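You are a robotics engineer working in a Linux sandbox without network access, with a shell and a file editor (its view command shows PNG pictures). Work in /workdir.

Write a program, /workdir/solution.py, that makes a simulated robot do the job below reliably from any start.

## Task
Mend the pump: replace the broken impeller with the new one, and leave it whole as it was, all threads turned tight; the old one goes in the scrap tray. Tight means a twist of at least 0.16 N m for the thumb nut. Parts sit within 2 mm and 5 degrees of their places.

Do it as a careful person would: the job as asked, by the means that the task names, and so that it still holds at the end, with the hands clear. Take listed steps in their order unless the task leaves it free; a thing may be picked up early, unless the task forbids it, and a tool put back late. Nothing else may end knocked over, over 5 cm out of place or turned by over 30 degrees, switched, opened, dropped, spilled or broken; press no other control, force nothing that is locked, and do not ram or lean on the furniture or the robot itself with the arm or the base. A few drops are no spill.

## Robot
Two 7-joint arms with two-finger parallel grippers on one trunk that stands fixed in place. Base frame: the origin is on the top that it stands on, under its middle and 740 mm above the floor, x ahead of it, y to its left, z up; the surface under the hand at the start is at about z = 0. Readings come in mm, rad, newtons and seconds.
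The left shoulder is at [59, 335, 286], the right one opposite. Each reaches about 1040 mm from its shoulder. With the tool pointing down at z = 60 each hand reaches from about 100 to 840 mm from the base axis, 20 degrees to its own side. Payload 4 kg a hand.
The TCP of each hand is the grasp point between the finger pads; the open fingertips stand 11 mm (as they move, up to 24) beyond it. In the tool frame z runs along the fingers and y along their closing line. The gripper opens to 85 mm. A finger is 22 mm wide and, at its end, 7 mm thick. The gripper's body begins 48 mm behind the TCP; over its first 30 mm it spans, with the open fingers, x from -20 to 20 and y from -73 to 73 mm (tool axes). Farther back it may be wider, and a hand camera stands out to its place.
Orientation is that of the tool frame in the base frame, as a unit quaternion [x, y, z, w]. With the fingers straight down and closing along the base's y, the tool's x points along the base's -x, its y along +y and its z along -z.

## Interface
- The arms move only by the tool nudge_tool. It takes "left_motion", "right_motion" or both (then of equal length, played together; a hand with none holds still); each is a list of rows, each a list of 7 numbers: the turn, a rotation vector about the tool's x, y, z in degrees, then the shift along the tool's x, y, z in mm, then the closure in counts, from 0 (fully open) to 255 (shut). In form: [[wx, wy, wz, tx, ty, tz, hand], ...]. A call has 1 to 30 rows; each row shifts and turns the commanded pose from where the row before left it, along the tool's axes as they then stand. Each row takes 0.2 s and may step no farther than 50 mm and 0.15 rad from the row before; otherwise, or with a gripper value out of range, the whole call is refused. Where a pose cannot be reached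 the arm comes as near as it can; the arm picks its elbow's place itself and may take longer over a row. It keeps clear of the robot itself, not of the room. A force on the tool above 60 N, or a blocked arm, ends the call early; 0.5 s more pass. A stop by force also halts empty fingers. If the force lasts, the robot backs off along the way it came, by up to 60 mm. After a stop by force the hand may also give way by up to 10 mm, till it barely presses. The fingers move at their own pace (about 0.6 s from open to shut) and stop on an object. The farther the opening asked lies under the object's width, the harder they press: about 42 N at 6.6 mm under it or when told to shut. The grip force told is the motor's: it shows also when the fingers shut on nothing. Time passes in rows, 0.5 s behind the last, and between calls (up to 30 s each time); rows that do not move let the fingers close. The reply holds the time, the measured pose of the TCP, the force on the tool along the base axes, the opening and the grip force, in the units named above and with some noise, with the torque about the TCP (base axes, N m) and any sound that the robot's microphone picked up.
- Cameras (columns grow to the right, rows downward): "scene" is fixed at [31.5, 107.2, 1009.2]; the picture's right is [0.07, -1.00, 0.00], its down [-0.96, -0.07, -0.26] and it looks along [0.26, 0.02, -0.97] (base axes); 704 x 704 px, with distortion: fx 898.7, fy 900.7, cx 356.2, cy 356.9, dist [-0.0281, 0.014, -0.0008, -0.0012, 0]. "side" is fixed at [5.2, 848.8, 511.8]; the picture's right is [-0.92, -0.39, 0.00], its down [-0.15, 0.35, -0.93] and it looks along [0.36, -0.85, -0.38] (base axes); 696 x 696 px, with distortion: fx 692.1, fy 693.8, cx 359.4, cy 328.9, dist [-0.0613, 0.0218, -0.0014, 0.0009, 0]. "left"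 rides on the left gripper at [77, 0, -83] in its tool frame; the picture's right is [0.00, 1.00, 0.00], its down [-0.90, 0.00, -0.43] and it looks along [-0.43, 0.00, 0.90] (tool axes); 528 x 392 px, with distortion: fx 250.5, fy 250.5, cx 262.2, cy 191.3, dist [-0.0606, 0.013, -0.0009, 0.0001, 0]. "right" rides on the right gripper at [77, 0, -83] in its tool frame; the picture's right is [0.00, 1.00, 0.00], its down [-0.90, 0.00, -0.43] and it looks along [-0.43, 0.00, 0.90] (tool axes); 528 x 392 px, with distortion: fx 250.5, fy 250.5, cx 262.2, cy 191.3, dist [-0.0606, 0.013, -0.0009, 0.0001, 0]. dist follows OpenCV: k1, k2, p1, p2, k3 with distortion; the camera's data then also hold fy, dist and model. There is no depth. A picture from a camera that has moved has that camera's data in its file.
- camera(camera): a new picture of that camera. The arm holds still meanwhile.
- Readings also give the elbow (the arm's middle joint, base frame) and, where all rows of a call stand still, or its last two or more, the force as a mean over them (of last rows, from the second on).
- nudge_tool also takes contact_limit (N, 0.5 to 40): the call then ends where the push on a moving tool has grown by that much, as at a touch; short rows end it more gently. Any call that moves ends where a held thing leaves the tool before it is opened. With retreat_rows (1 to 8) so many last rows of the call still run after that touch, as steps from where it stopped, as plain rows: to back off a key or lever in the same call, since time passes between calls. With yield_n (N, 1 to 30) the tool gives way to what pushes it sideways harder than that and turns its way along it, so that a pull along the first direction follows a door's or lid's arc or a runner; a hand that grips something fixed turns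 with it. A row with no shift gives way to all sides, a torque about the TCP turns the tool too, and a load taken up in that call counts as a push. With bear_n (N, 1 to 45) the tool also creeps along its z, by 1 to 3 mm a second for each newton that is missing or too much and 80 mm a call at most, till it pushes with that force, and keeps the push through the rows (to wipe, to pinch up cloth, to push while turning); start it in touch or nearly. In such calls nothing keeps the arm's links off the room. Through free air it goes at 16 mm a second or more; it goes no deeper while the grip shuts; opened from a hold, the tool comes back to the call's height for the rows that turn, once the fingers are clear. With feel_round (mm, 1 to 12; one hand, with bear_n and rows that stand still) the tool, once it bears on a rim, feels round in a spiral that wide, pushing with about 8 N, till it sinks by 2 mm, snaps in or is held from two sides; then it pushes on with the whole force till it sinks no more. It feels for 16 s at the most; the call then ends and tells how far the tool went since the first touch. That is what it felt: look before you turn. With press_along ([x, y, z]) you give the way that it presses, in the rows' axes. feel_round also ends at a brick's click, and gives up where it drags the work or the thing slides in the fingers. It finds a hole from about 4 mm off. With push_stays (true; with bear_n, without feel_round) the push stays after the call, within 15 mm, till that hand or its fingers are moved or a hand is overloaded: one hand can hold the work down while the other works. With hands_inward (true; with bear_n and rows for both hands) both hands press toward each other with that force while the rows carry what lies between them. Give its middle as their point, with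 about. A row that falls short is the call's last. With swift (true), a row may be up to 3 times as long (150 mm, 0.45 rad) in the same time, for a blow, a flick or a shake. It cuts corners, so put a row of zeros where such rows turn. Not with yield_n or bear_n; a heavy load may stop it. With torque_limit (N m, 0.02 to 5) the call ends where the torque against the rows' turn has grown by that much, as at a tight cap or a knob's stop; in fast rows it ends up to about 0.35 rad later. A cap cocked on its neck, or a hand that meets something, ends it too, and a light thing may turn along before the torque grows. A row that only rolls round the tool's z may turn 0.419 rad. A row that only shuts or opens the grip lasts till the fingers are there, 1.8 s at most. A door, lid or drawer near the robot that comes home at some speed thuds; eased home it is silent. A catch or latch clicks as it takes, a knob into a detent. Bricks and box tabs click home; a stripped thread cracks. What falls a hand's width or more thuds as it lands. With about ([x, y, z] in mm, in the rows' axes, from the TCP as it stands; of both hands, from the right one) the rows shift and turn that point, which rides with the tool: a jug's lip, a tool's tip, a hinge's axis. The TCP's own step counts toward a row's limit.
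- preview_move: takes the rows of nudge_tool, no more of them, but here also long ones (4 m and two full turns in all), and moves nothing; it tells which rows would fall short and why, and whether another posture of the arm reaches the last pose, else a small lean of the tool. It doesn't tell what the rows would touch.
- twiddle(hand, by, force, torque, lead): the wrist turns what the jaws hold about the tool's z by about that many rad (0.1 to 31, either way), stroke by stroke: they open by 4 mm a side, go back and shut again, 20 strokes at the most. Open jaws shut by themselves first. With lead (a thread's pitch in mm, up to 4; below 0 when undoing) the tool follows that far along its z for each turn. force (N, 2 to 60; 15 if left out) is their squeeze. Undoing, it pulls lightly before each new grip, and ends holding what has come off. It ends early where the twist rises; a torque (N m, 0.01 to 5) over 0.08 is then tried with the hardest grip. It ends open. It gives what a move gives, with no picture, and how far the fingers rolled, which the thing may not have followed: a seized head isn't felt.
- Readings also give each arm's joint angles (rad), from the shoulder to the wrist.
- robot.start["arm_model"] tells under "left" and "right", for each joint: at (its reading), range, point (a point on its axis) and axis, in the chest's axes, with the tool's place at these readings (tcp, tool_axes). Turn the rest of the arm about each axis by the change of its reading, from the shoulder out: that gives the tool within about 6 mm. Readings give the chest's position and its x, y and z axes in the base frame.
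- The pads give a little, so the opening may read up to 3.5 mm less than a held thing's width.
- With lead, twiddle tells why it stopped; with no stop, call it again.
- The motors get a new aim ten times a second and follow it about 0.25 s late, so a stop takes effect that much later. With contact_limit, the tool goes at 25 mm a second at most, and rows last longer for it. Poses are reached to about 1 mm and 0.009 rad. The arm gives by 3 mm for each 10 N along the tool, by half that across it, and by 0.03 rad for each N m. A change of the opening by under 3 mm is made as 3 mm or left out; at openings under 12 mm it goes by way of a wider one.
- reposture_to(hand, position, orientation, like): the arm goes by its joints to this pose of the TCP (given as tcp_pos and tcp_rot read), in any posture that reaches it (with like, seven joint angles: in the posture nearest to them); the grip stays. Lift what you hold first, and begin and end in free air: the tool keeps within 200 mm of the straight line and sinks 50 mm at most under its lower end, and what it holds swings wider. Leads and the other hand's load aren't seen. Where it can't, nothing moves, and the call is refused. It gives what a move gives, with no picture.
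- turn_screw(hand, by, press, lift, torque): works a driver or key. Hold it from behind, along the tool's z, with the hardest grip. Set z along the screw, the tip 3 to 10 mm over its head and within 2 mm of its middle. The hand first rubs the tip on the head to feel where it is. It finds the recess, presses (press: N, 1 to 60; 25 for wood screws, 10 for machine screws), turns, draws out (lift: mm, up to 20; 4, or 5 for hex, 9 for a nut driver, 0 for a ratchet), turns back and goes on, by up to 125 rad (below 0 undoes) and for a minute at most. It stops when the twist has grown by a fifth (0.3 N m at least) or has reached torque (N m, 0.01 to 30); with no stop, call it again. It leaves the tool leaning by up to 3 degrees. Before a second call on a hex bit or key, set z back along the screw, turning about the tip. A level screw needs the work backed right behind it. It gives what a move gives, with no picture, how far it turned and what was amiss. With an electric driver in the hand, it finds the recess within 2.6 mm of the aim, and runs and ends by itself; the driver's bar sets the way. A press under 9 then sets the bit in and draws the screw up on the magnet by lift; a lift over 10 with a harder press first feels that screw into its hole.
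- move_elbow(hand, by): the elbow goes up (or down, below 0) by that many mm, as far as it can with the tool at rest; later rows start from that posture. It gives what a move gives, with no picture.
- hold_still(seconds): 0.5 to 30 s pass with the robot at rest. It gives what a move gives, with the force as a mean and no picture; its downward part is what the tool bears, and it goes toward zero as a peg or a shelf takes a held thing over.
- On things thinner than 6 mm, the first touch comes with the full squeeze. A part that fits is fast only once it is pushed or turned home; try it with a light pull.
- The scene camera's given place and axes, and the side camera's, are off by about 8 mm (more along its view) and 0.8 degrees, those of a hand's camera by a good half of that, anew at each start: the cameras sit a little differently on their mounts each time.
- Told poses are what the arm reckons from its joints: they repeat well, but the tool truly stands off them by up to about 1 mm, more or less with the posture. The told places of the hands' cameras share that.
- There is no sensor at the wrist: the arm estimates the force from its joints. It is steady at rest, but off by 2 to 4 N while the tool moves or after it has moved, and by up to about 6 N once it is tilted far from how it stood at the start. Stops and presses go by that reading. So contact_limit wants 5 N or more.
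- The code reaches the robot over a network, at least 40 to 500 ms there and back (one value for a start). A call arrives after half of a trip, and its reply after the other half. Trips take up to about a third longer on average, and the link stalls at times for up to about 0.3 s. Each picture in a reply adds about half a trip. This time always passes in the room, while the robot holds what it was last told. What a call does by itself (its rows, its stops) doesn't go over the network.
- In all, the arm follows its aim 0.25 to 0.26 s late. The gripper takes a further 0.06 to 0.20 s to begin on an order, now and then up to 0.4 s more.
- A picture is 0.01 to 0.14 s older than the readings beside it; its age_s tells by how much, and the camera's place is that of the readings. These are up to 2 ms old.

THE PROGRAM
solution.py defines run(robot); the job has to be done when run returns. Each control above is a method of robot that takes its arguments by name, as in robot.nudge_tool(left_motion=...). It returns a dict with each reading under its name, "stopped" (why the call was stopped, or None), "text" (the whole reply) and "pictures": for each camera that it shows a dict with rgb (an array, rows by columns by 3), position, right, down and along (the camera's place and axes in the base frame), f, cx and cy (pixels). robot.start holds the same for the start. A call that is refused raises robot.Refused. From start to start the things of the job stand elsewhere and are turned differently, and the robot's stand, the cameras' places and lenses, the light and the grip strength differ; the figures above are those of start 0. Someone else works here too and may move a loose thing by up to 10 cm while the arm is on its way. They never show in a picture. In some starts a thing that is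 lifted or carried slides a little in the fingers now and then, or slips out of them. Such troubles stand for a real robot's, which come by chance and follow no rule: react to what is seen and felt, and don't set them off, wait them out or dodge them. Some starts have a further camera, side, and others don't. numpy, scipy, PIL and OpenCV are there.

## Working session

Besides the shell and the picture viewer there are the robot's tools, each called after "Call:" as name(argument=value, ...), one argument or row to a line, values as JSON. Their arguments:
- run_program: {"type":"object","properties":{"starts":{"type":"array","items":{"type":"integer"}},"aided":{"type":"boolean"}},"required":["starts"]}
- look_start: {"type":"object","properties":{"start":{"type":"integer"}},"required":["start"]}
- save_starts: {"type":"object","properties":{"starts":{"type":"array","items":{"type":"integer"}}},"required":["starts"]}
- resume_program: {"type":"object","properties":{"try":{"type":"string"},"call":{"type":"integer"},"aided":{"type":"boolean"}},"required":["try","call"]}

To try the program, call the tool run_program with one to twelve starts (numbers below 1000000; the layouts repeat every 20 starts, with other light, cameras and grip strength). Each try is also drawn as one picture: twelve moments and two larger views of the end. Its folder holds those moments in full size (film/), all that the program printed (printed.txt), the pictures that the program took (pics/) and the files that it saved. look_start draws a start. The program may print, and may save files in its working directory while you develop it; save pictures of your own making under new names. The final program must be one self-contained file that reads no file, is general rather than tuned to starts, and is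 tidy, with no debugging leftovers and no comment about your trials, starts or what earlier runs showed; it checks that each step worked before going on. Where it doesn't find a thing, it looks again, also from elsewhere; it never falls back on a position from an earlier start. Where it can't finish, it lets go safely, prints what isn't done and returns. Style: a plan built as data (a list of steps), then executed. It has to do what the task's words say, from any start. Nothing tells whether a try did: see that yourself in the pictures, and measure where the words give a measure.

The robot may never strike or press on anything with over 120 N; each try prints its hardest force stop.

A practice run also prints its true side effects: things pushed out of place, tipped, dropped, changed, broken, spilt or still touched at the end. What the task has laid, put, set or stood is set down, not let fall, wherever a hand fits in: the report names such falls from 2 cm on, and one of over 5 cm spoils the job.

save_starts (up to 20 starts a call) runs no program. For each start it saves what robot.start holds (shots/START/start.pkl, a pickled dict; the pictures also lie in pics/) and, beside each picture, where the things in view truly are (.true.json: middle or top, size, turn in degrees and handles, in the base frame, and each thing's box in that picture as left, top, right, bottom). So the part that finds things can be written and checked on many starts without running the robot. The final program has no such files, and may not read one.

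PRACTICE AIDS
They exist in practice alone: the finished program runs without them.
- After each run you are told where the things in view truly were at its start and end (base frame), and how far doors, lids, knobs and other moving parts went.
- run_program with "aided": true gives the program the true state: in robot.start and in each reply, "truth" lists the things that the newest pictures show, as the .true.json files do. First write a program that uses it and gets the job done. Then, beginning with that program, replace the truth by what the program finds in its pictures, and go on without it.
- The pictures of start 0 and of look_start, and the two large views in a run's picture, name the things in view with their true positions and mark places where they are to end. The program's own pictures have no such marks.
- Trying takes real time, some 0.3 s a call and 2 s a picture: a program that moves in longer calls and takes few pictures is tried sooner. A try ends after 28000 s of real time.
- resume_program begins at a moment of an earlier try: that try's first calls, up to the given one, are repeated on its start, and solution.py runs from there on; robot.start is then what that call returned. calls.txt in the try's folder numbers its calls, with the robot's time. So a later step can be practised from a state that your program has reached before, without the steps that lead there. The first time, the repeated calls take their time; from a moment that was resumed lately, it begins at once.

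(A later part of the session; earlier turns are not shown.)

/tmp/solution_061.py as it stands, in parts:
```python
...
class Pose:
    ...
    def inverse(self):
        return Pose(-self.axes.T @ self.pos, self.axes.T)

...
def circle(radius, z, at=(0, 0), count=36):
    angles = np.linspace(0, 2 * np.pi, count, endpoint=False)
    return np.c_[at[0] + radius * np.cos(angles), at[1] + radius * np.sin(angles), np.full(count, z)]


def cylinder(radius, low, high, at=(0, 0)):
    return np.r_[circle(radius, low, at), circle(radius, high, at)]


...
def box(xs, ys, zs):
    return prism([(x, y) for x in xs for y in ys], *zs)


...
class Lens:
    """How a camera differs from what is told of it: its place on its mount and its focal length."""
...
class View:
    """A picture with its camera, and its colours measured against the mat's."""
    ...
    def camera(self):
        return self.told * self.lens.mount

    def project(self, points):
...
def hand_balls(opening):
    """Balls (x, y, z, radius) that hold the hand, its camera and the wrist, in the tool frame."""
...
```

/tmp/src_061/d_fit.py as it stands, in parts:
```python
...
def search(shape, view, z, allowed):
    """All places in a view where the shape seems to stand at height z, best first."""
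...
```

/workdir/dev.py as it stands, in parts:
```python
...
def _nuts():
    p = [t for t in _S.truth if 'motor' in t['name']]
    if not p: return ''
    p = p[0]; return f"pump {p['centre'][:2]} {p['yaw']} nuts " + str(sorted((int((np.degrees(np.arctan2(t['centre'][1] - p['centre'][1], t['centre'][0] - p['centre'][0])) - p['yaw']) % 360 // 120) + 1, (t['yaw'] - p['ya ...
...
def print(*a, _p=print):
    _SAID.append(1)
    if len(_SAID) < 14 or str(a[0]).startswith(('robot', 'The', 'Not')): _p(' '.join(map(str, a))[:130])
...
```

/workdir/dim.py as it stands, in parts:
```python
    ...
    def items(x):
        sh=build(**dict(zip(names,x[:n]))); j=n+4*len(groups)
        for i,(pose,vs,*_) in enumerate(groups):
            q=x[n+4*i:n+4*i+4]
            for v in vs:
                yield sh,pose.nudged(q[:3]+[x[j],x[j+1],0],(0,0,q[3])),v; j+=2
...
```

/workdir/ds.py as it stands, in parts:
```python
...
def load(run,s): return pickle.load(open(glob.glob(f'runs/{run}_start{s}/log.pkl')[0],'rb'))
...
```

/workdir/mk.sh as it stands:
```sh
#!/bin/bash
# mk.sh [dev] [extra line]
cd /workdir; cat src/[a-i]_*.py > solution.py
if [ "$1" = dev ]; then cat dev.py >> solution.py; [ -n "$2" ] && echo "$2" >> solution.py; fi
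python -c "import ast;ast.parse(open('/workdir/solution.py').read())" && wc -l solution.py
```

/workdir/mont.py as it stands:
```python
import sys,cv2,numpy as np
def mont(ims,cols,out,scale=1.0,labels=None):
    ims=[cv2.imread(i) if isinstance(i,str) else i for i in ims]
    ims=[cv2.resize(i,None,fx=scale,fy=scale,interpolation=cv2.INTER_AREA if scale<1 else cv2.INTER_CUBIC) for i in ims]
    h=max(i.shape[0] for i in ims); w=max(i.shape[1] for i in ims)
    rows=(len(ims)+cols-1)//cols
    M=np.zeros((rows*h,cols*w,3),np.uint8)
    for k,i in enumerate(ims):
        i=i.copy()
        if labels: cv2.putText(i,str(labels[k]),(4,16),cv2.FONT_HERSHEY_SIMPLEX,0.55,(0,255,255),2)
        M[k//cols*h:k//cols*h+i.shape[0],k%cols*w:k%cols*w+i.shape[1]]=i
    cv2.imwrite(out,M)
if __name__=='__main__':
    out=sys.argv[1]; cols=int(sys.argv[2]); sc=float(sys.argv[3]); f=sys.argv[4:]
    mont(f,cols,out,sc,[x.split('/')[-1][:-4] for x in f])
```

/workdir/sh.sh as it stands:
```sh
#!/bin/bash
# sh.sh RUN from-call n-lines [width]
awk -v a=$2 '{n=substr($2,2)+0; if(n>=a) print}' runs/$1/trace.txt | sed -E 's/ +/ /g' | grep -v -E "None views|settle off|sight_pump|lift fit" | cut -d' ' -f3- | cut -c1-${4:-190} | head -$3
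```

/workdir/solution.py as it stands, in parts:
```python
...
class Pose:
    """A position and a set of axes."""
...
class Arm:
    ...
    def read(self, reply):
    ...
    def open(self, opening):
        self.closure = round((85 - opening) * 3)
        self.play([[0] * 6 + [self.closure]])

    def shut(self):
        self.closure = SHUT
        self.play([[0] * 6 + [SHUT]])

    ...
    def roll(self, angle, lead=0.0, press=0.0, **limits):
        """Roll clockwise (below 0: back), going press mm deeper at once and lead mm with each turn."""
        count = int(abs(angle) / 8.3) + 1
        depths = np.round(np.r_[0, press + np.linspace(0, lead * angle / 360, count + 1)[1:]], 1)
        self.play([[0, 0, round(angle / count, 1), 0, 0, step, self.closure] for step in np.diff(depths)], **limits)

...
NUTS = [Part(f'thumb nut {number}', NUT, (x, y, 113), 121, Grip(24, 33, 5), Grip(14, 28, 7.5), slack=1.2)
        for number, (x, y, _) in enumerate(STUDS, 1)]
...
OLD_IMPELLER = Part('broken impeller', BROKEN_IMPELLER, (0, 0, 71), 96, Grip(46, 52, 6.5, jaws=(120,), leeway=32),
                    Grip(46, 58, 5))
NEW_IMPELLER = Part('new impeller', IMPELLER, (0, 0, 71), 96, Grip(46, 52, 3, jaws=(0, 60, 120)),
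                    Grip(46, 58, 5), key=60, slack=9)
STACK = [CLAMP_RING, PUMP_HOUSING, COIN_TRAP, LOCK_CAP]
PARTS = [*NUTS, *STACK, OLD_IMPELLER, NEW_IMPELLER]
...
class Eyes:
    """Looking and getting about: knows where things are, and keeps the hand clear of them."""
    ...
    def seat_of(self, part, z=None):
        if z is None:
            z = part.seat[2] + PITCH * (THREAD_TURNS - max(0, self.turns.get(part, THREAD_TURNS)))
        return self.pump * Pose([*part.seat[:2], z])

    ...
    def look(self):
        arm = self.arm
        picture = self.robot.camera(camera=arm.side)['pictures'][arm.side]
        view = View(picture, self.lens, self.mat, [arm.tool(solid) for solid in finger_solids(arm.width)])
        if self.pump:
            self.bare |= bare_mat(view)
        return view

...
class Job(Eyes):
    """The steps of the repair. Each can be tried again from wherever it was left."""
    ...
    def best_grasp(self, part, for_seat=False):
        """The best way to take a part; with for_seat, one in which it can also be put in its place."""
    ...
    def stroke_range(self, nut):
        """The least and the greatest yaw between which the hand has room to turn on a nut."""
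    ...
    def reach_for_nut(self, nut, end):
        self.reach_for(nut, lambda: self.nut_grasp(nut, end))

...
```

View /workdir/runs/064_start263/film.png

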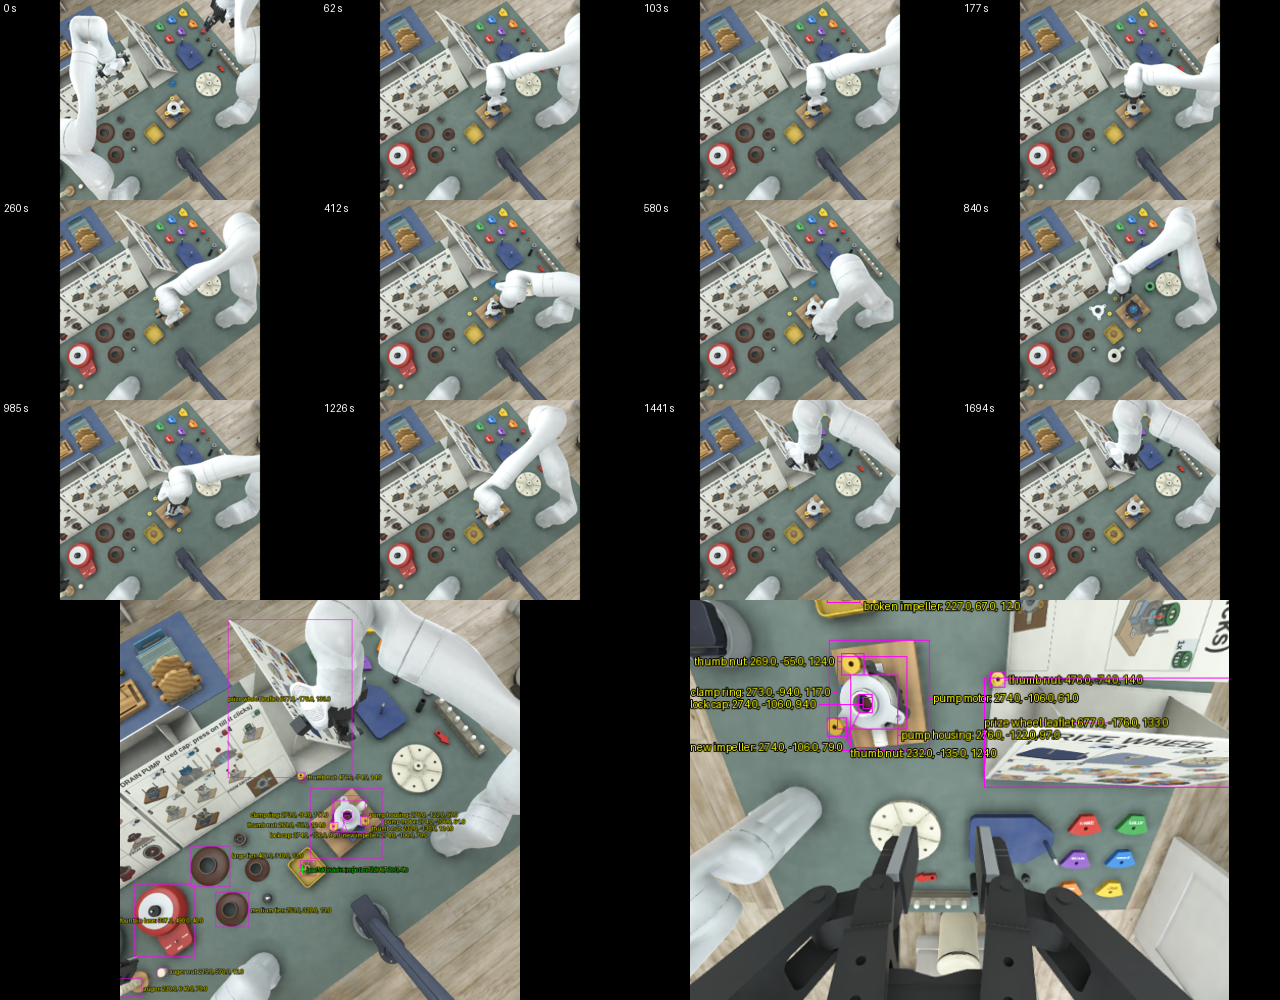

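```bash
cd /workdir; cat > probe.py <<'EOF'

def _probe(j, nut):
    j.reach_for_nut(nut, end=1)
    j.look(); out = [f'{nut.name}: before {_nuts()}']
    a = j.arm
    t0 = j.robot.hold_still(seconds=1)['right_torque'][2]
    a.shut()
    y0 = a.stance[3]
    line = []
    for k in range(10):
        a.roll(1.0 if k < 6 else 3)
        t = j.robot.hold_still(seconds=0.5)['right_torque'][2]
        j.look()
        p = j.seat_of(nut).xy
        tr = [x for x in _S.truth if 'thumb' in x['name'] and np.linalg.norm(np.array(x['centre'][:2]) - p) < 10]
        line.append(f"{y0 - a.stance[3]:.1f}:{t - t0:.2f}:{tr[0]['yaw'] if tr else None}")
    a.open(nut.grip.opening)
    import builtins
    builtins.print(out[0], tr); builtins.print(' '.join(line))
_seek = Eyes.seek
Eyes.seek = lambda j, name, *a, **k: Pose([300, 300, 0]) if 'new' in name else _seek(j, name, *a, **k)
PLAN = PLAN[1:2] + [('probe', _probe, n) for n in NUTS]
EOF
./mk.sh dev; cat probe.py >> solution.py; python -c "import ast;ast.parse(open('/workdir/solution.py').read())" && echo ok
```

```text
1776 solution.py
ok
```

Call:
resume_program(
  try="064_start257",
  call=805,
  aided=true,
)

```text
start 257: the program ran to its end; ended at 2001 s after 139 calls; force stops 0; side effects: none; picture: runs/065_start257/film.png
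truly, at the start (base frame, mm): pump motor middle [241.0, 4.0, 61.0], turned -72.0 degrees; new impeller middle [396.0, 156.0, 8.0], turned -25.0 degrees; pump housing middle [246.0, -12.0, 97.0], turned -72.0 degrees; clamp ring middle [237.0, 15.0, 116.0], turned -72.0 degrees; lock cap middle [241.0, 4.0, 94.0], turned -72.0 degrees; thumb nut middle [291.0, -6.0, 123.0], turned -72.0 degrees; thumb nut middle [225.0, 53.0, 123.0], turned -72.0 degrees; thumb nut middle [207.0, -34.0, 123.0], turned -72.0 degrees; broken impeller middle [241.0, 4.0, 79.0], turned -72.0 degrees; scrap tray top [182.0, 184.0, 4.0], turned -57.0 degrees; pump leaflet middle [589.0, 240.0, 133.0], turned -90.0 degrees; crown middle [415.0, 290.0, 9.0], turned -90.0 degrees; small tier middle [310.0, 295.0, 12.0], turned -90.0 degrees; prize wheel leaflet middle [675.0, -87.0, 133.0], turned 0.0 degrees; wheel stand middle [531.0, -310.0, 50.0], turned 0.0 degrees; large tier middle [400.0, 410.0, 13.0], turned -90.0 degrees
truly, at the end (base frame, mm): pump motor middle [241.0, 5.0, 61.0], turned -72.0 degrees; new impeller middle [241.0, 5.0, 79.0], turned -12.0 degrees; coin trap middle [241.0, 5.0, 86.0], turned -72.0 degrees; pump housing middle [246.0, -10.0, 96.0], turned -72.0 degrees; clamp ring middle [238.0, 17.0, 116.0], turned -72.0 degrees; thumb nut middle [291.0, -5.0, 123.0], turned 79.0 degrees; thumb nut middle [225.0, 54.0, 123.0], turned -164.0 degrees; thumb nut middle [207.0, -33.0, 123.0], turned 113.0 degrees; broken impeller middle [182.0, 185.0, 12.0], turned -90.0 degrees; scrap tray top [182.0, 184.0, 4.0], turned -57.0 degrees; scrap tray middle [182.0, 184.0, 11.0], turned -57.0 degrees; wheel disc middle [290.0, -295.0, 16.0], turned 14.0 degrees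; small tier middle [310.0, 295.0, 12.0], turned -90.0 degrees; switch knob middle [220.0, 315.0, 9.0], turned -20.0 degrees; medium tier middle [253.0, 420.0, 13.0], turned -90.0 degrees; crown middle [415.0, 290.0, 9.0], turned -90.0 degrees
thumb nut 1: before pump [241.0, 5.0] -72.0 nuts [(1, 153.0), (2, 269.0), (3, 188.0)] [{'name': 'thumb nut', 'centre': [291.0, -5.0, 123.0], 'size': [24.0, 24.0, 21.0], 'yaw': 79.0, 'tilt': 0, 'foot_top_z': [113.0, 134.0]}]
0.2:0.00:81.0 1.1:0.19:80.0 2.2:0.21:80.0 3.2:0.03:80.0 4.1:0.32:80.0 5.4:0.15:80.0 8.6:-0.04:79.0 11.5:0.09:79.0 14.4:-0.07:79.0 17.5:0.04:79.0
thumb nut 2: before pump [241.0, 5.0] -72.0 nuts [(1, 151.0), (2, 269.0), (3, 188.0)] [{'name': 'thumb nut', 'centre': [225.0, 54.0, 123.0], 'size': [24.0, 24.0, 21.0], 'yaw': -164.0, 'tilt': 0, 'foot_top_z': [113.0, 134.0]}]
0.8:0.06:-163.0 1.6:0.03:-163.0 2.6:-0.13:-163.0 3.9:-0.11:-163.0 4.6:0.03:-163.0 6.0:-0.09:-163.0 8.7:0.05:-163.0 11.6:-0.03:-163.0 14.3:0.08:-164.0 17.4:0.12:-164.0
thumb nut 3: before pump [241.0, 5.0] -72.0 nuts [(1, 151.0), (2, 268.0), (3, 188.0)] [{'name': 'thumb nut', 'centre': [207.0, -33.0, 123.0], 'size': [24.0, 24.0, 21.0], 'yaw': 113.0, 'tilt': 0, 'foot_top_z': [113.0, 134.0]}]
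0.5:0.17:116.0 1.3:0.11:115.0 2.3:0.11:115.0 3.4:0.19:115.0 4.3:0.35:114.0 5.4:0.31:114.0 8.5:0.02:113.0 11.5:0.12:113.0 14.3:0.03:113.0 17.7:-0.07:113.0
The pump is mended.
robot 2000 s, real 139 s, cpu 8, calls 139, pictures 46
```

Call:
resume_program(
  try="061_start247",
  call=1015,
  aided=true,
)

```text
start 247: the program ran to its end; ended at 2737 s after 146 calls; force stops 0; side effects: none; picture: runs/066_start247/film.png
truly, at the start (base frame, mm): pump motor middle [187.0, -55.0, 61.0], turned -85.0 degrees; new impeller middle [264.0, -204.0, 8.0], turned 101.0 degrees; pump housing middle [189.0, -72.0, 97.0], turned -85.0 degrees; clamp ring middle [186.0, -44.0, 116.0], turned -85.0 degrees; lock cap middle [187.0, -55.0, 94.0], turned -85.0 degrees; thumb nut middle [234.0, -77.0, 123.0], turned -85.0 degrees; thumb nut middle [183.0, -5.0, 123.0], turned -85.0 degrees; thumb nut middle [146.0, -85.0, 123.0], turned -85.0 degrees; broken impeller middle [187.0, -55.0, 79.0], turned -85.0 degrees; scrap tray top [345.0, 28.0, 4.0], turned -90.0 degrees; pump leaflet middle [589.0, 140.0, 133.0], turned -90.0 degrees; crown middle [415.0, 190.0, 9.0], turned -90.0 degrees; scrap tray middle [345.0, 28.0, 11.0], turned -90.0 degrees; wheel disc middle [290.0, -395.0, 16.0], turned 14.0 degrees; prize wheel leaflet middle [675.0, -186.0, 133.0], turned 0.0 degrees; wheel stand middle [531.0, -410.0, 50.0], turned 0.0 degrees
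truly, at the end (base frame, mm): pump motor middle [187.0, -56.0, 61.0], turned -85.0 degrees; new impeller middle [187.0, -56.0, 79.0], turned 156.0 degrees; pump housing middle [189.0, -72.0, 96.0], turned -85.0 degrees; clamp ring middle [186.0, -44.0, 116.0], turned -85.0 degrees; thumb nut middle [234.0, -77.0, 123.0], turned 82.0 degrees; thumb nut middle [183.0, -5.0, 123.0], turned 84.0 degrees; thumb nut middle [145.0, -85.0, 123.0], turned -79.0 degrees; broken impeller middle [345.0, 29.0, 12.0], turned -121.0 degrees; scrap tray top [345.0, 29.0, 4.0], turned -90.0 degrees; scrap tray middle [345.0, 29.0, 11.0], turned -90.0 degrees; switch knob middle [220.0, 215.0, 9.0], turned -20.0 degrees; small tier middle [310.0, 195.0, 12.0], turned -90.0 degrees; wheel disc middle [290.0, -395.0, 16.0], turned 14.0 degrees; fountain base middle [337.0, 490.0, 40.0], turned -90.0 degrees; auger middle [230.0, 640.0, 79.0], turned -70.0 degrees; crown middle [415.0, 190.0, 9.0], turned -90.0 degrees
thumb nut 1: before pump [187.0, -55.0] -85.0 nuts [(1, 168.0), (2, 171.0), (3, 7.0)] [{'name': 'thumb nut', 'centre': [234.0, -77.0, 123.0], 'size': [24.0, 24.0, 21.0], 'yaw': 82.0, 'tilt': 0, 'foot_top_z': [113.0, 134.0]}]
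0.3:0.14:82.0 1.5:0.40:82.0 2.3:0.18:82.0 3.6:0.24:82.0 4.4:0.16:82.0 5.5:0.26:82.0 8.7:0.16:82.0 11.6:-0.07:82.0 14.9:0.19:82.0 17.8:-0.19:82.0
thumb nut 2: before pump [187.0, -55.0] -85.0 nuts [(1, 167.0), (2, 171.0), (3, 7.0)] [{'name': 'thumb nut', 'centre': [183.0, -5.0, 123.0], 'size': [24.0, 24.0, 21.0], 'yaw': 84.0, 'tilt': 0, 'foot_top_z': [113.0, 134.0]}]
1.0:-0.02:86.0 2.0:0.11:86.0 3.0:-0.11:86.0 3.9:0.07:86.0 4.8:0.12:86.0 5.8:-0.08:86.0 8.6:-0.06:85.0 11.5:0.12:85.0 14.7:0.22:84.0 17.6:0.05:84.0
thumb nut 3: before pump [188.0, -55.0] -85.0 nuts [(1, 167.0), (2, 169.0), (3, 7.0)] [{'name': 'thumb nut', 'centre': [145.0, -85.0, 123.0], 'size': [24.0, 24.0, 21.0], 'yaw': -79.0, 'tilt': 0, 'foot_top_z': [113.0, 134.0]}]
0.6:0.06:-78.0 1.4:0.03:-78.0 2.4:0.26:-79.0 3.6:0.09:-79.0 4.4:0.07:-79.0 5.8:0.13:-79.0 8.6:0.06:-79.0 11.7:-0.13:-79.0 14.7:0.00:-79.0 17.7:-0.13:-79.0
The pump is mended.
robot 2736 s, real 196 s, cpu 9, calls 146, pictures 46
```

```bash
cd /workdir; ./mk.sh; ls runs/064_start263/film; P=runs/064_start263; awk '{print $1,$2,$4}' $P/calls.txt | grep -v -E "nudge_tool|camera" | tr '\n' ';'; ls $P/pics | grep png | sed 's/_.*//' | sort -n | uniq | tail -75 | tr '\n' ' '
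```

```text
1639 solution.py
00_0s.png
01_62s.png
02_103s.png
03_177s.png
04_260s.png
05_412s.png
06_580s.png
07_840s.png
08_985s.png
09_1226s.png
10_1441s.png
11_1694s.png
4 20.4 reposture_to;690 1362.7 reposture_to;710 1415.6 reposture_to;719 1440.6 reposture_to;728 1466.0 reposture_to;737 1491.3 reposture_to;746 1516.6 reposture_to;755 1541.7 reposture_to;764 1567.1 reposture_to;773 1592.3 reposture_to;782 1617.5 reposture_to;791 1643.1 reposture_to;800 1668.4 reposture_to;809 1693.5 reposture_to;529 532 537 540 542 548 552 554 558 561 568 571 573 580 584 589 592 597 600 602 609 640 657 660 663 670 673 675 679 709 730 732 735 741 750 752 755 757 759 761 763 765 770 772 774 780 782 784 789 791 793 798 800 802 808 810 812 817 819 821 826 828 830 835 838 840 845 847 849 854 856 858 863 865 867 
```

```bash
cd /workdir; python - <<'EOF'
import cv2,glob,numpy as np
from mont import mont
f=sorted(glob.glob('runs/064_start263/film/*.png'))
ims=[cv2.imread(x) for x in f]; print(ims[0].shape)
sel=[0,1,6,8,9,10]
mont([ims[i][20:380,150:500] for i in sel],3,'v/a.png',1.15,[f[i].split('/')[-1] for i in sel])
P='runs/064_start263/pics/'
n=[730,732,735,741,750,752,755,757,759,761,763,765]
mont([P+f'{k}_right.png' for k in n],4,'v/b.png',0.6,n)
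EOF
```

```text
(400, 640, 3)
```

View /workdir/v/a.png

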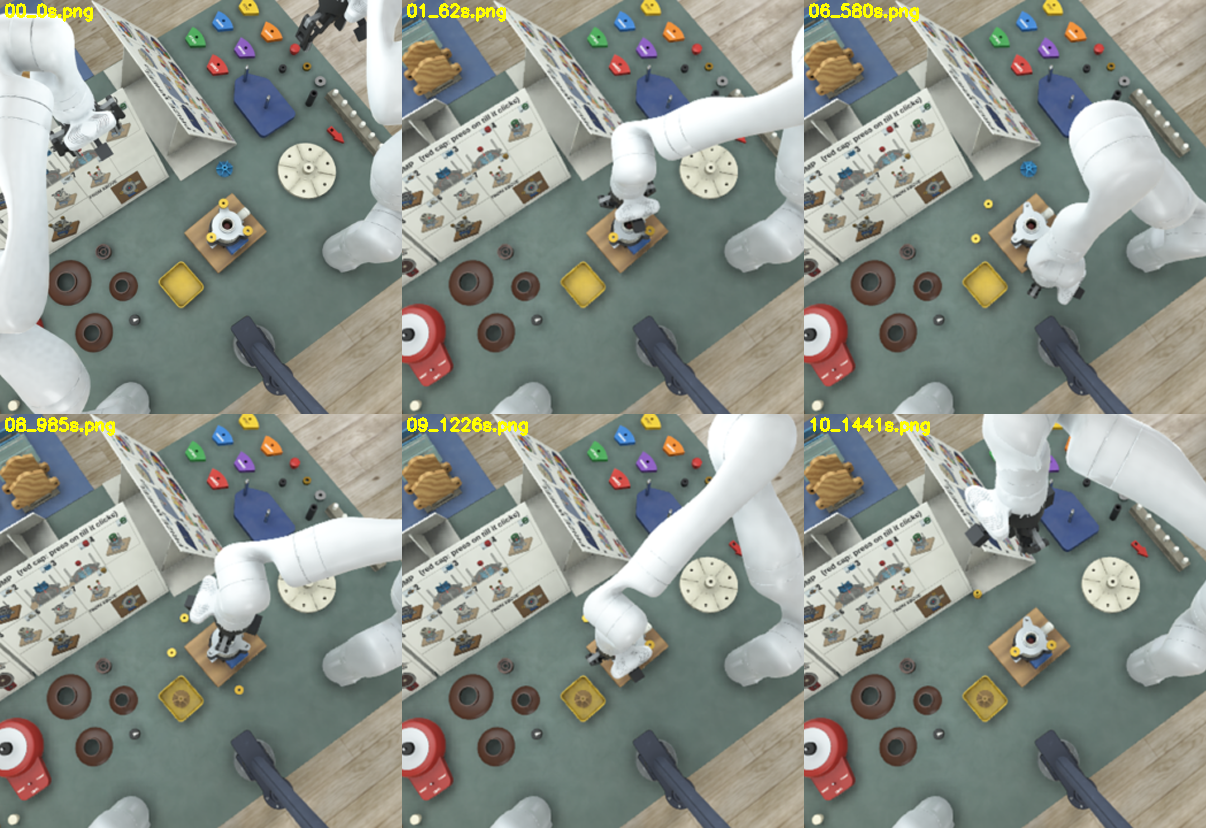

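View /workdir/v/b.png

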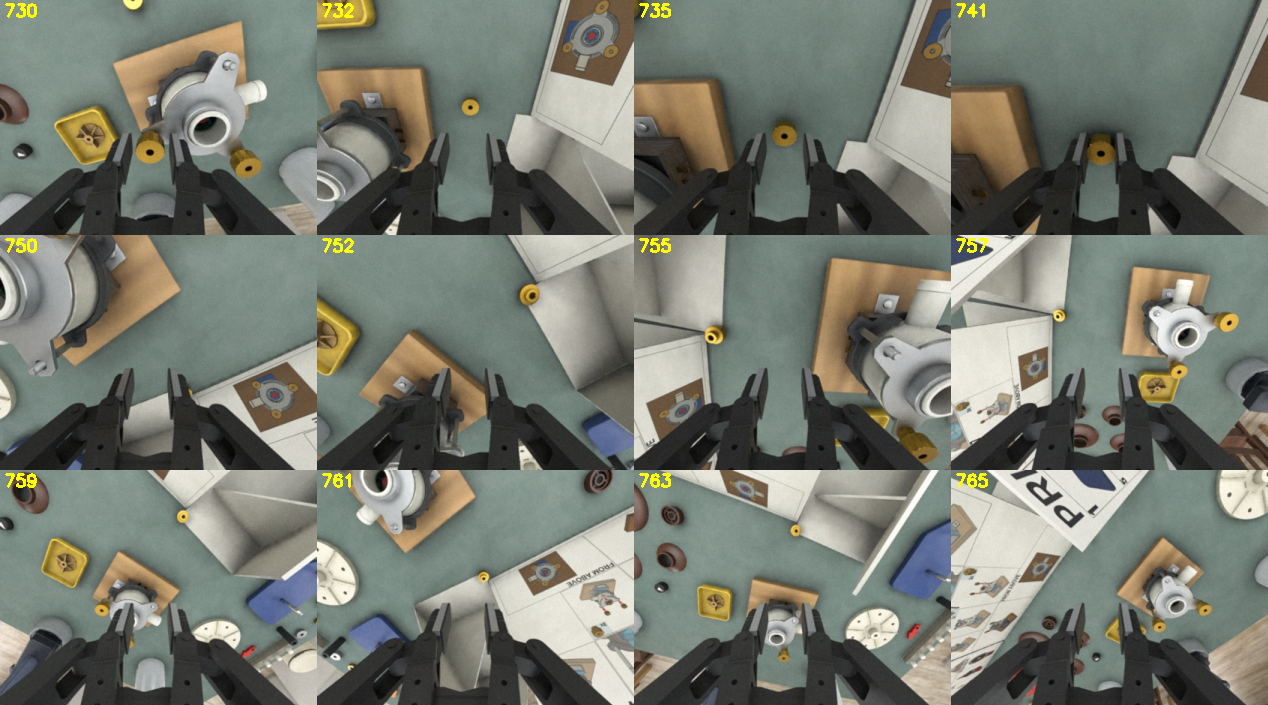

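```bash
cd /workdir; cat > by.py <<'EOF'
import pickle,glob,numpy as np,sys,re,os
own=('pump motor','new impeller','coin trap','pump housing','clamp ring','lock cap','thumb nut','broken impeller','scrap tray')
n=0
for d in sorted(glob.glob('runs/0[3-6]*')):
    if not os.path.exists(d+'/meta.pkl'): continue
    try: M=pickle.load(open(d+'/meta.pkl','rb'))
    except Exception as e: continue
    if len(M)<60 or not any(m['truth'] for m in M): continue
    n+=1
    steps=[(int(re.search(r'#(\d+)',l).group(1)),l.split('== ')[1].strip()) for l in open(d+'/trace.txt') if '== ' in l]
    last={}; out=[]
    for m in M:
        names=[t['name'] for t in m['truth']]
        for t in m['truth']:
            if t['name'] in own or 'centre' not in t or names.count(t['name'])>1: continue
            p=np.array(t['centre'][:2],float)
            if t['name'] in last and np.linalg.norm(p-last[t['name']][0])>2.5 and np.linalg.norm(p-last[t['name']][0])<45:
                a=last[t['name']][1]
                out.append(f"{t['name']} {np.linalg.norm(p-last[t['name']][0]):.0f}mm #{a}-{m['n']} {[s for k,s in steps if k<=m['n']][-1]}")
            last[t['name']]=(p,m['n'])
    if out: print(d[5:],out[:4])
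print(n)
EOF
python by.py | cut -c1-260
```

```text
031_start116 ['crown 5mm #93-101 coin trap', 'small tier 12mm #233-241 clamp ring']
038_start163 ['prize wheel leaflet 8mm #390-396 put on the new impeller']
051_start231 ['prize wheel leaflet 3mm #25-59 unscrew thumb nut 1']
058_start240 ['crown 3mm #300-307 put things right', 'crown 15mm #323-333 put things right']
058_start243 ['prize wheel leaflet 3mm #411-414 put on the new impeller', 'prize wheel leaflet 7mm #414-421 put on the new impeller']
43
```

```bash
cd /workdir; ./sh.sh 058_start243 404 16 230; python - <<'EOF'
import pickle,numpy as np,json,glob
M=pickle.load(open('runs/058_start243/meta.pkl','rb'))
for m in M:
    if 400<m['n']<430:
        print(m['n'],m['who'],m['pos'].round(),m['axes'][:,0].round(2),m['width'],[ (t['centre'],t['size'],t['yaw']) for t in m['truth'] if 'prize wheel leaf' in t['name']])
for s in range(20):
    for f in glob.glob(f'shots/{s}/pics/*scene*.true.json'):
        T=json.load(open(f)); T=T if isinstance(T,list) else T.get('things',T)
        print(s,[(t['name'][:8],t.get('centre',t.get('middle')),t['size']) for t in T if 'leaflet' in t['name']]) if s in(3,11) else 0
EOF
ls runs/058_start243/pics | grep png | awk -F_ '$1>440 && $1<500' | tr '\n' ' '; ls start0/pics
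```

```text
#404 lower short=4.7 off=[0.1 0.5] F=[ 0.7 1. -0.3]
#405 check_hold z=3.7 hold=[-0.4 0.1 27.7] s=0.78 err=[ 0.4 -1.6] dyaw=0 z=4 tilt=0
#409 sight broken impeller s=0.78 n=83 at=[225.4 64.3 4. ] d=[-0.9 -0.1 -0. ] err=[-0.6 -1.7] dyaw=0 z=4 tilt=0
#409 == put on the new impeller
#411 sight new impeller s=0.94 n=116 at=[ 423.4 -212. 0. ] d=[ 1.8 -0.7 0. ] err=[-0.6 -1. ] dyaw=0 z=0 tilt=0
#414 sight new impeller s=0.94 n=161 at=[ 423.5 -211.7 0. ] d=[ 0.1 0.2 -0. ] err=[-0.5 -0.7] dyaw=0 z=0 tilt=0
#421 take_hold new impeller s=0.84 n=124 at=[ 424. -211.1 -0. ] yaw=2.9 d=[ 0.5 0.6 -0. ] err=[-1. -1.1] dyaw=-0 z=0 tilt=0
#421 HOLD new impeller hold=[ 0.6 -0.2 25.6] w=45.2 ff=44.3 stance=[ 422.2 -210.7 25.5 -12.1 5.5] q=[-0. 0.7 -0.5 2.1 0.9 0.5 1.7]
#425 check_hold z=64.9 hold=[ 0.6 -0.2 25.6] s=0.97 err=[-0.5 -0.2] dyaw=0 z=65 tilt=0
#428 lower short=5.2 off=[1.3 0.1] F=[-0.1 1.4 -0.8]
#429 check_hold z=0.2 hold=[ 0.6 -0.2 25.6] s=0.87 err=[ 0. -0.8] dyaw=-0 z=0 tilt=1
#433 sight new impeller s=0.97 n=136 at=[ 380.1 -220.2 -0. ] d=[-0.9 -0.5 -0. ] err=[-0.9 -1.2] dyaw=0 z=0 tilt=0
#435 sight new impeller s=0.97 n=117 at=[ 380.1 -220. -0. ] d=[-0. 0.2 0. ] err=[-0.9 -1. ] dyaw=0 z=0 tilt=0
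#438 sight new impeller s=0.93 n=155 at=[ 380.4 -220.2 -0. ] d=[ 0.3 -0.2 0. ] err=[-0.6 -1.2] dyaw=0 z=0 tilt=0
#442 take_hold new impeller s=0.93 n=137 at=[ 380.1 -220.2 0. ] yaw=-87.1 d=[-0.3 0. 0. ] err=[-0.9 -1.2] dyaw=-0 z=0 tilt=0
#442 HOLD new impeller hold=[-0.4 -0.3 24.3] w=46.0 ff=44.6 stance=[ 380.6 -219.8 24.3 -117.3 0.3] q=[ 0.1 0.6 -0.3 2.2 0.5 0.4 0.2]
401 set_down [226.  65.  98.] [-0.26  0.97 -0.  ] 46.0 []
405 set_down [226.  65.  31.] [-0.26  0.97 -0.01] 46.0 []
409 set_down [226.  65. 100.] [-0.26  0.97 -0.  ] 51.7 []
411 reach_for [ 419. -211.  121.] [-0.97  0.21 -0.09] 51.7 [([675.0, -187.0, 133.0], [420.0, 193.0, 265.0], 0.0)]
414 reach_for [ 422. -212.   46.] [-0.97  0.21 -0.09] 51.7 [([675.0, -184.0, 133.0], [420.0, 193.0, 265.0], -1.0)]
421 take_hold [ 422. -211.   26.] [-0.97  0.21 -0.1 ] 45.2 [([676.0, -177.0, 133.0], [420.0, 193.0, 265.0], -2.0)]
425 set_down [ 380. -217.   90.] [ 0.21  0.97 -0.1 ] 45.2 [([676.0, -177.0, 133.0], [420.0, 193.0, 265.0], -2.0)]
429 set_down [ 382. -218.   26.] [ 0.21  0.97 -0.09] 44.8 [([676.0, -177.0, 133.0], [420.0, 193.0, 265.0], -2.0)]
3 [('pump lea', [589.0, 140.0, 133.0], [420.0, 193.0, 265.0])]
11 [('pump lea', [589.0, 90.0, 133.0], [420.0, 193.0, 265.0])]
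441_right.png 444_right.png 449_right.png 451_right.png 453_right.png 455_right.png 459_right.png 463_right.png 465_right.png 468_right.png 475_right.png 480_right.png 484_right.png 488_right.png 490_right.png 493_right.png 497_right.png 000_left.json
000_left.png
000_right.json
000_right.png
000_scene.json
000_scene.png
000_side.json
000_side.png
```

```bash
cd /workdir; cat > ov.py <<'EOF'
import pickle,sys,numpy as np,cv2
exec(open('/tmp/solution_061.py').read())
from mont import mont
ims=[]
for s in sys.argv[1:]:
    S=pickle.load(open(f'shots/{s}/start.pkl','rb'))
    if 'side' not in S['pictures']: print(s,'no side'); continue
    for cam in ('side',):
        p=S['pictures'][cam]; v=View(p,Lens(),np.array([100.,110,100]))
        for side in ('left','right'):
            tool=Pose(S[side+'_tcp_pos'],Rotation.from_quat(S[side+'_tcp_rot']).as_matrix())
            K=3
            im=cv2.resize(np.ascontiguousarray(p['rgb'][...,::-1]),None,fx=K,fy=K,interpolation=cv2.INTER_CUBIC)
            for b in hand_balls(85):
                c=tool(b[:3]); d=v.camera.inverse()(c)[2]; px=v.project(c)*K+K/2
                if b[3]>19: cv2.circle(im,tuple(int(x) for x in px),int(b[3]*v.focal[0]/d*K),(0,0,255),1)
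            c=(v.project(tool([0,0,-150]))*K).astype(int); d=v.camera.inverse()(tool([0,0,-150]))[2]; r=int(230*v.focal[0]/d*K)
            im=cv2.copyMakeBorder(im,2000,2000,2000,2000,cv2.BORDER_CONSTANT)[c[1]+2000-r:c[1]+2000+r,c[0]+2000-r*2//3:c[0]+2000+r*2//3]
            if side=='right' or 1: ims.append(cv2.resize(im,(320,480),interpolation=cv2.INTER_AREA))
mont(ims[:8],4,'v/a.png')
EOF
ls shots | tr '\n' ' '; python ov.py 0 1 2 3 4 5 6 7 8 9
```

```text
0 1 10 11 12 13 131 14 142 145 15 151 152 16 17 18 19 2 21 22 23 24 25 26 27 28 29 3 30 31 32 33 34 35 36 37 38 39 4 40 5 6 7 8 9 
```

View /workdir/v/a.png

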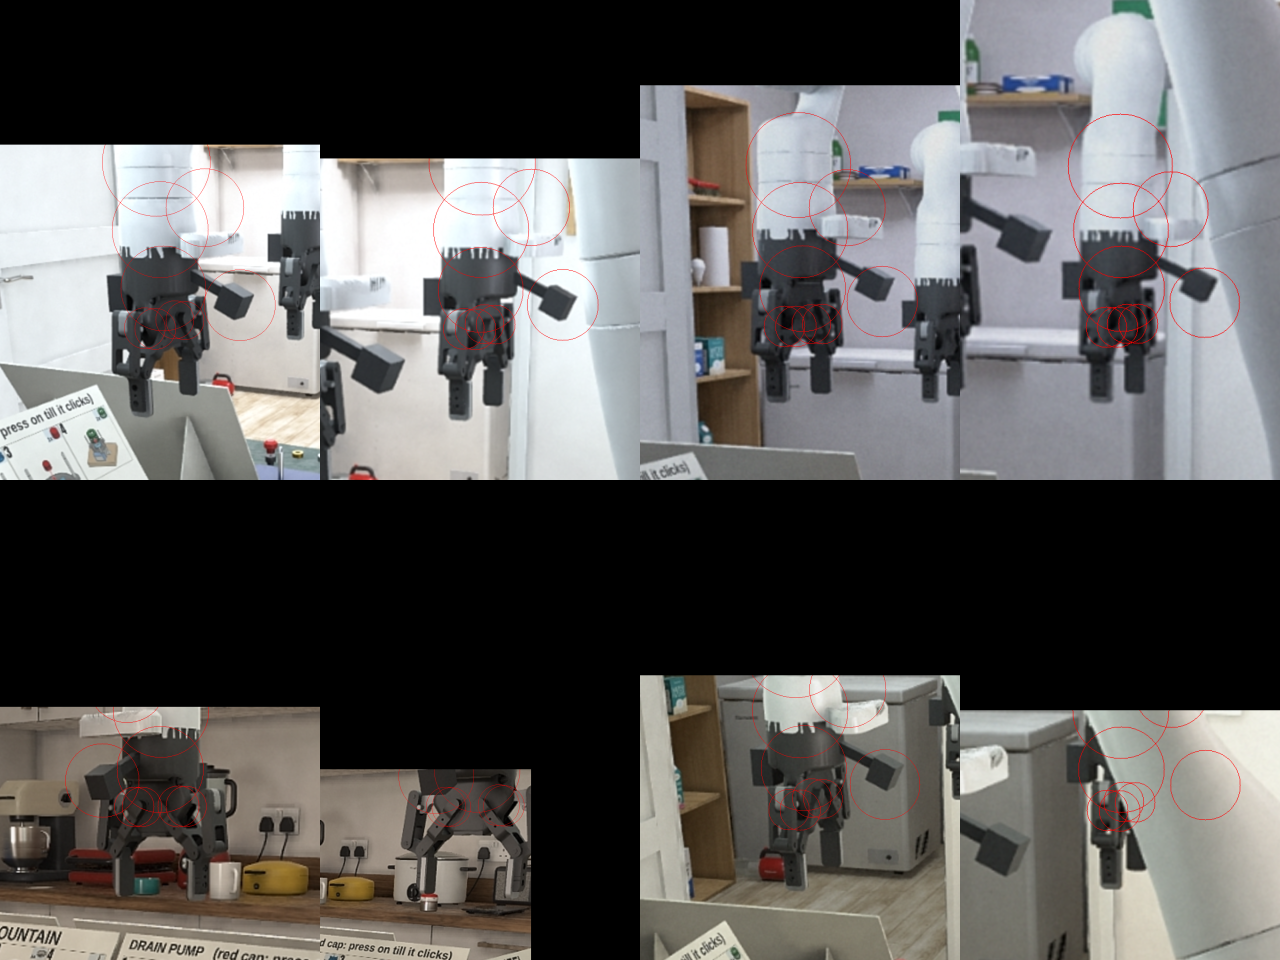

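```bash
cd /workdir; cat > ov.py <<'EOF'
import pickle,sys,numpy as np,cv2,glob
exec(open('/tmp/solution_061.py').read())
from mont import mont
ims=[]
B=box((-58,-36),(-15,15),(-130,-95))
for s in sorted(int(x.split('/')[1]) for x in glob.glob('shots/*')):
    S=pickle.load(open(f'shots/{s}/start.pkl','rb'))
    for cam in ('side','scene'):
        if cam not in S['pictures']: continue
        p=S['pictures'][cam]; v=View(p,Lens(),np.array([100.,110,100]))
        for side in ('left','right'):
            tool=Pose(S[side+'_tcp_pos'],Rotation.from_quat(S[side+'_tcp_rot']).as_matrix())
            c=v.project(tool([-45,0,-110])); d=v.camera.inverse()(tool([-45,0,-110]))[2]
            toc=tool.inverse()(v.camera.pos); az=np.degrees(np.arctan2(toc[1],-toc[0]))
            if not (40<c[0]<650 and 45<c[1]<650) or d>800 or abs(az)>112 or cam=='scene': continue
            K=5
            im=cv2.resize(np.ascontiguousarray(p['rgb'][...,::-1]),None,fx=K,fy=K,interpolation=cv2.INTER_CUBIC)
            for sol,col in ((B,(0,0,255)),(cylinder(37.5,-145,-105),(0,255,0))):
                cv2.polylines(im,[cv2.convexHull((v.project(tool(sol))*K+K/2).astype(np.int32))],True,col,1)
            c=(c*K).astype(int); r=int(85*v.focal[0]/d*K)
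            im=cv2.copyMakeBorder(im,2000,2000,2000,2000,cv2.BORDER_CONSTANT)[c[1]+2000-r:c[1]+2000+r,c[0]+2000-r:c[0]+2000+r]
            ims.append((abs(az),f'{s} {side} az{az:.0f}',cv2.resize(im,(320,320),interpolation=cv2.INTER_AREA)))
ims.sort(key=lambda x:x[0]); print([i[1] for i in ims])
ims=ims[:4]+ims[4::max(1,len(ims[4:])//4)][:4]
mont([i[2] for i in ims],4,'v/a.png',1,[i[1] for i in ims])
EOF
python ov.py
```

```text
['145 left az108', '22 left az111', '152 left az111']
```

View /workdir/v/a.png

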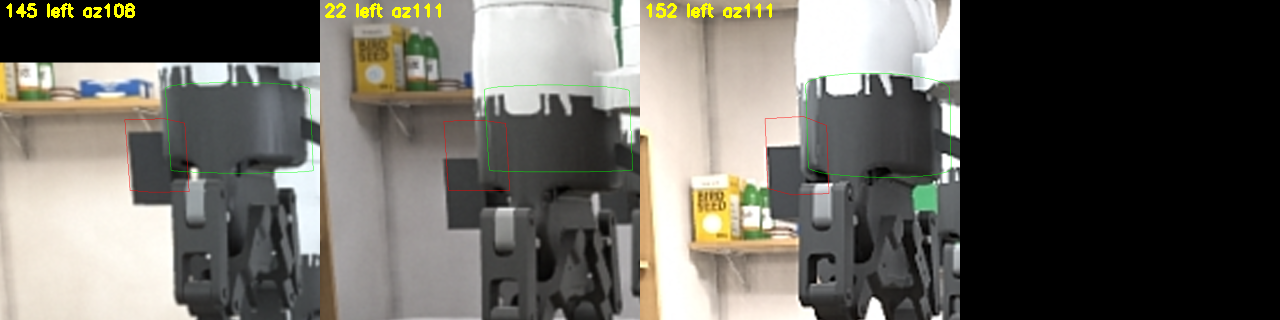

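```bash
cd /workdir; cat > boxchk.py <<'EOF'
import pickle,glob,numpy as np,re,sys
src=open('solution.py').read(); exec(src)
np.set_printoptions(precision=0,suppress=True)
class R: start=pickle.load(open('shots/0/start.pkl','rb'))
old=hand_balls
def load(f):
    j=Job(R); d=pickle.load(open(f,'rb')); parts={p.name:p for p in PARTS}
    j.bare=np.unpackbits(d['bare'])[:j.bare.size].reshape(j.bare.shape)>0; j.pump=Pose(*d['pump']); j.tray=Pose(*d['tray'])
    j.loose={parts[n]:Pose(*q) for n,q in d['loose'].items()}; return j
def states():
    seen={}
    for d in sorted(glob.glob('runs/0[45]*'),reverse=True):
        s=int(d.split('start')[1])
        fs=[f for f in sorted(glob.glob(d+'/state_*.pkl')) if pickle.load(open(f,'rb'))['words']=='unscrew thumb nut 1']
        if fs and s%20 not in seen: seen[s%20]=fs[0]
    return sorted(seen.items())
if __name__=='__main__':
  for s,f in states():
    out=[]
    for k in (0,1):
        hand_balls=(lambda o: np.r_[old(o),[(-38,0,-100,26)]]) if k else old
        j=load(f); r=[]
        for n in NUTS:
            try: a,b=j.stroke_range(n); r.append(int(b-a))
            except Trouble: r.append(None)
        g=j.best_grasp(NEW_IMPELLER,True); h=j.best_grasp(NEW_IMPELLER)
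        out.append(f"{r} seat={g is not None} any={h if h is None else h[3:]} on={[j.best_grasp(p) is not None for p in STACK+[OLD_IMPELLER]].count(True)}")
    print(s,j.pump.xy,j.loose[NEW_IMPELLER].xy,out[0],'' if out[0]==out[1] else '-> '+out[1])
EOF
python boxchk.py
```

```text
0 [275.  33.] [ 407. -136.] [200, 200, 200] seat=True any=[-26.   5.] on=5 -> [200, 200, 200] seat=False any=[-26.   5.] on=5
1 [320. -49.] [122. -39.] [168, 200, 200] seat=True any=[-168.    0.] on=5 
2 [330.  23.] [136. -59.] [180, 200, 200] seat=True any=[-204.    0.] on=5 -> [180, 200, 200] seat=True any=[-84.   0.] on=5
3 [ 273. -108.] [ 422. -211.] [200, 200, 200] seat=False any=[-12.   5.] on=5 -> [200, 200, 200] seat=False any=None on=5
4 [202. -81.] [ 361. -226.] [200, 200, 200] seat=True any=[-110.    0.] on=5 
5 [205. -53.] [364. 153.] [200, 200, 200] seat=True any=[-81.   0.] on=5 
6 [171.  -5.] [ 313. -220.] [200, 200, 183] seat=True any=[-141.    0.] on=5 
7 [187. -57.] [ 264. -206.] [200, 200, 200] seat=False any=[-110.    5.] on=5 
8 [ 226. -106.] [ 385. -158.] [200, 200, 200] seat=True any=[-46.   0.] on=5 
9 [245.   5.] [ 281. -181.] [200, 200, 200] seat=True any=[-134.    0.] on=5 
10 [283. -60.] [ 143. -152.] [200, 200, 200] seat=False any=[-92.  15.] on=5 
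11 [ 366. -188.] [ 115. -210.] [39, 180, 200] seat=False any=[-110.   25.] on=5 -> [None, 180, 200] seat=False any=[-110.   25.] on=5
12 [364. -69.] [182.  -2.] [84, 200, 200] seat=True any=[-84.   0.] on=5 -> [36, 200, 200] seat=True any=[-84.   0.] on=5
13 [356.  46.] [ 390. -128.] [165, 200, 200] seat=True any=[9. 0.] on=5 -> [165, 200, 200] seat=True any=[-51.   0.] on=5
14 [187. -25.] [ 388. -110.] [200, 200, 200] seat=True any=[-30.   0.] on=5 
15 [ 323. -103.] [158.   8.] [162, 200, 200] seat=True any=[-141.    0.] on=5 
16 [309. -59.] [ 316. -232.] [198, 200, 200] seat=True any=[-122.    0.] on=5 
17 [241.   4.] [395. 155.] [200, 200, 200] seat=True any=[-56.   0.] on=5 
18 [227. -99.] [391. 121.] [200, 200, 200] seat=True any=[-116.    0.] on=5 
19 [237. -91.] [387. -57.] [200, 200, 200] seat=True any=[-39.   0.] on=5 
```

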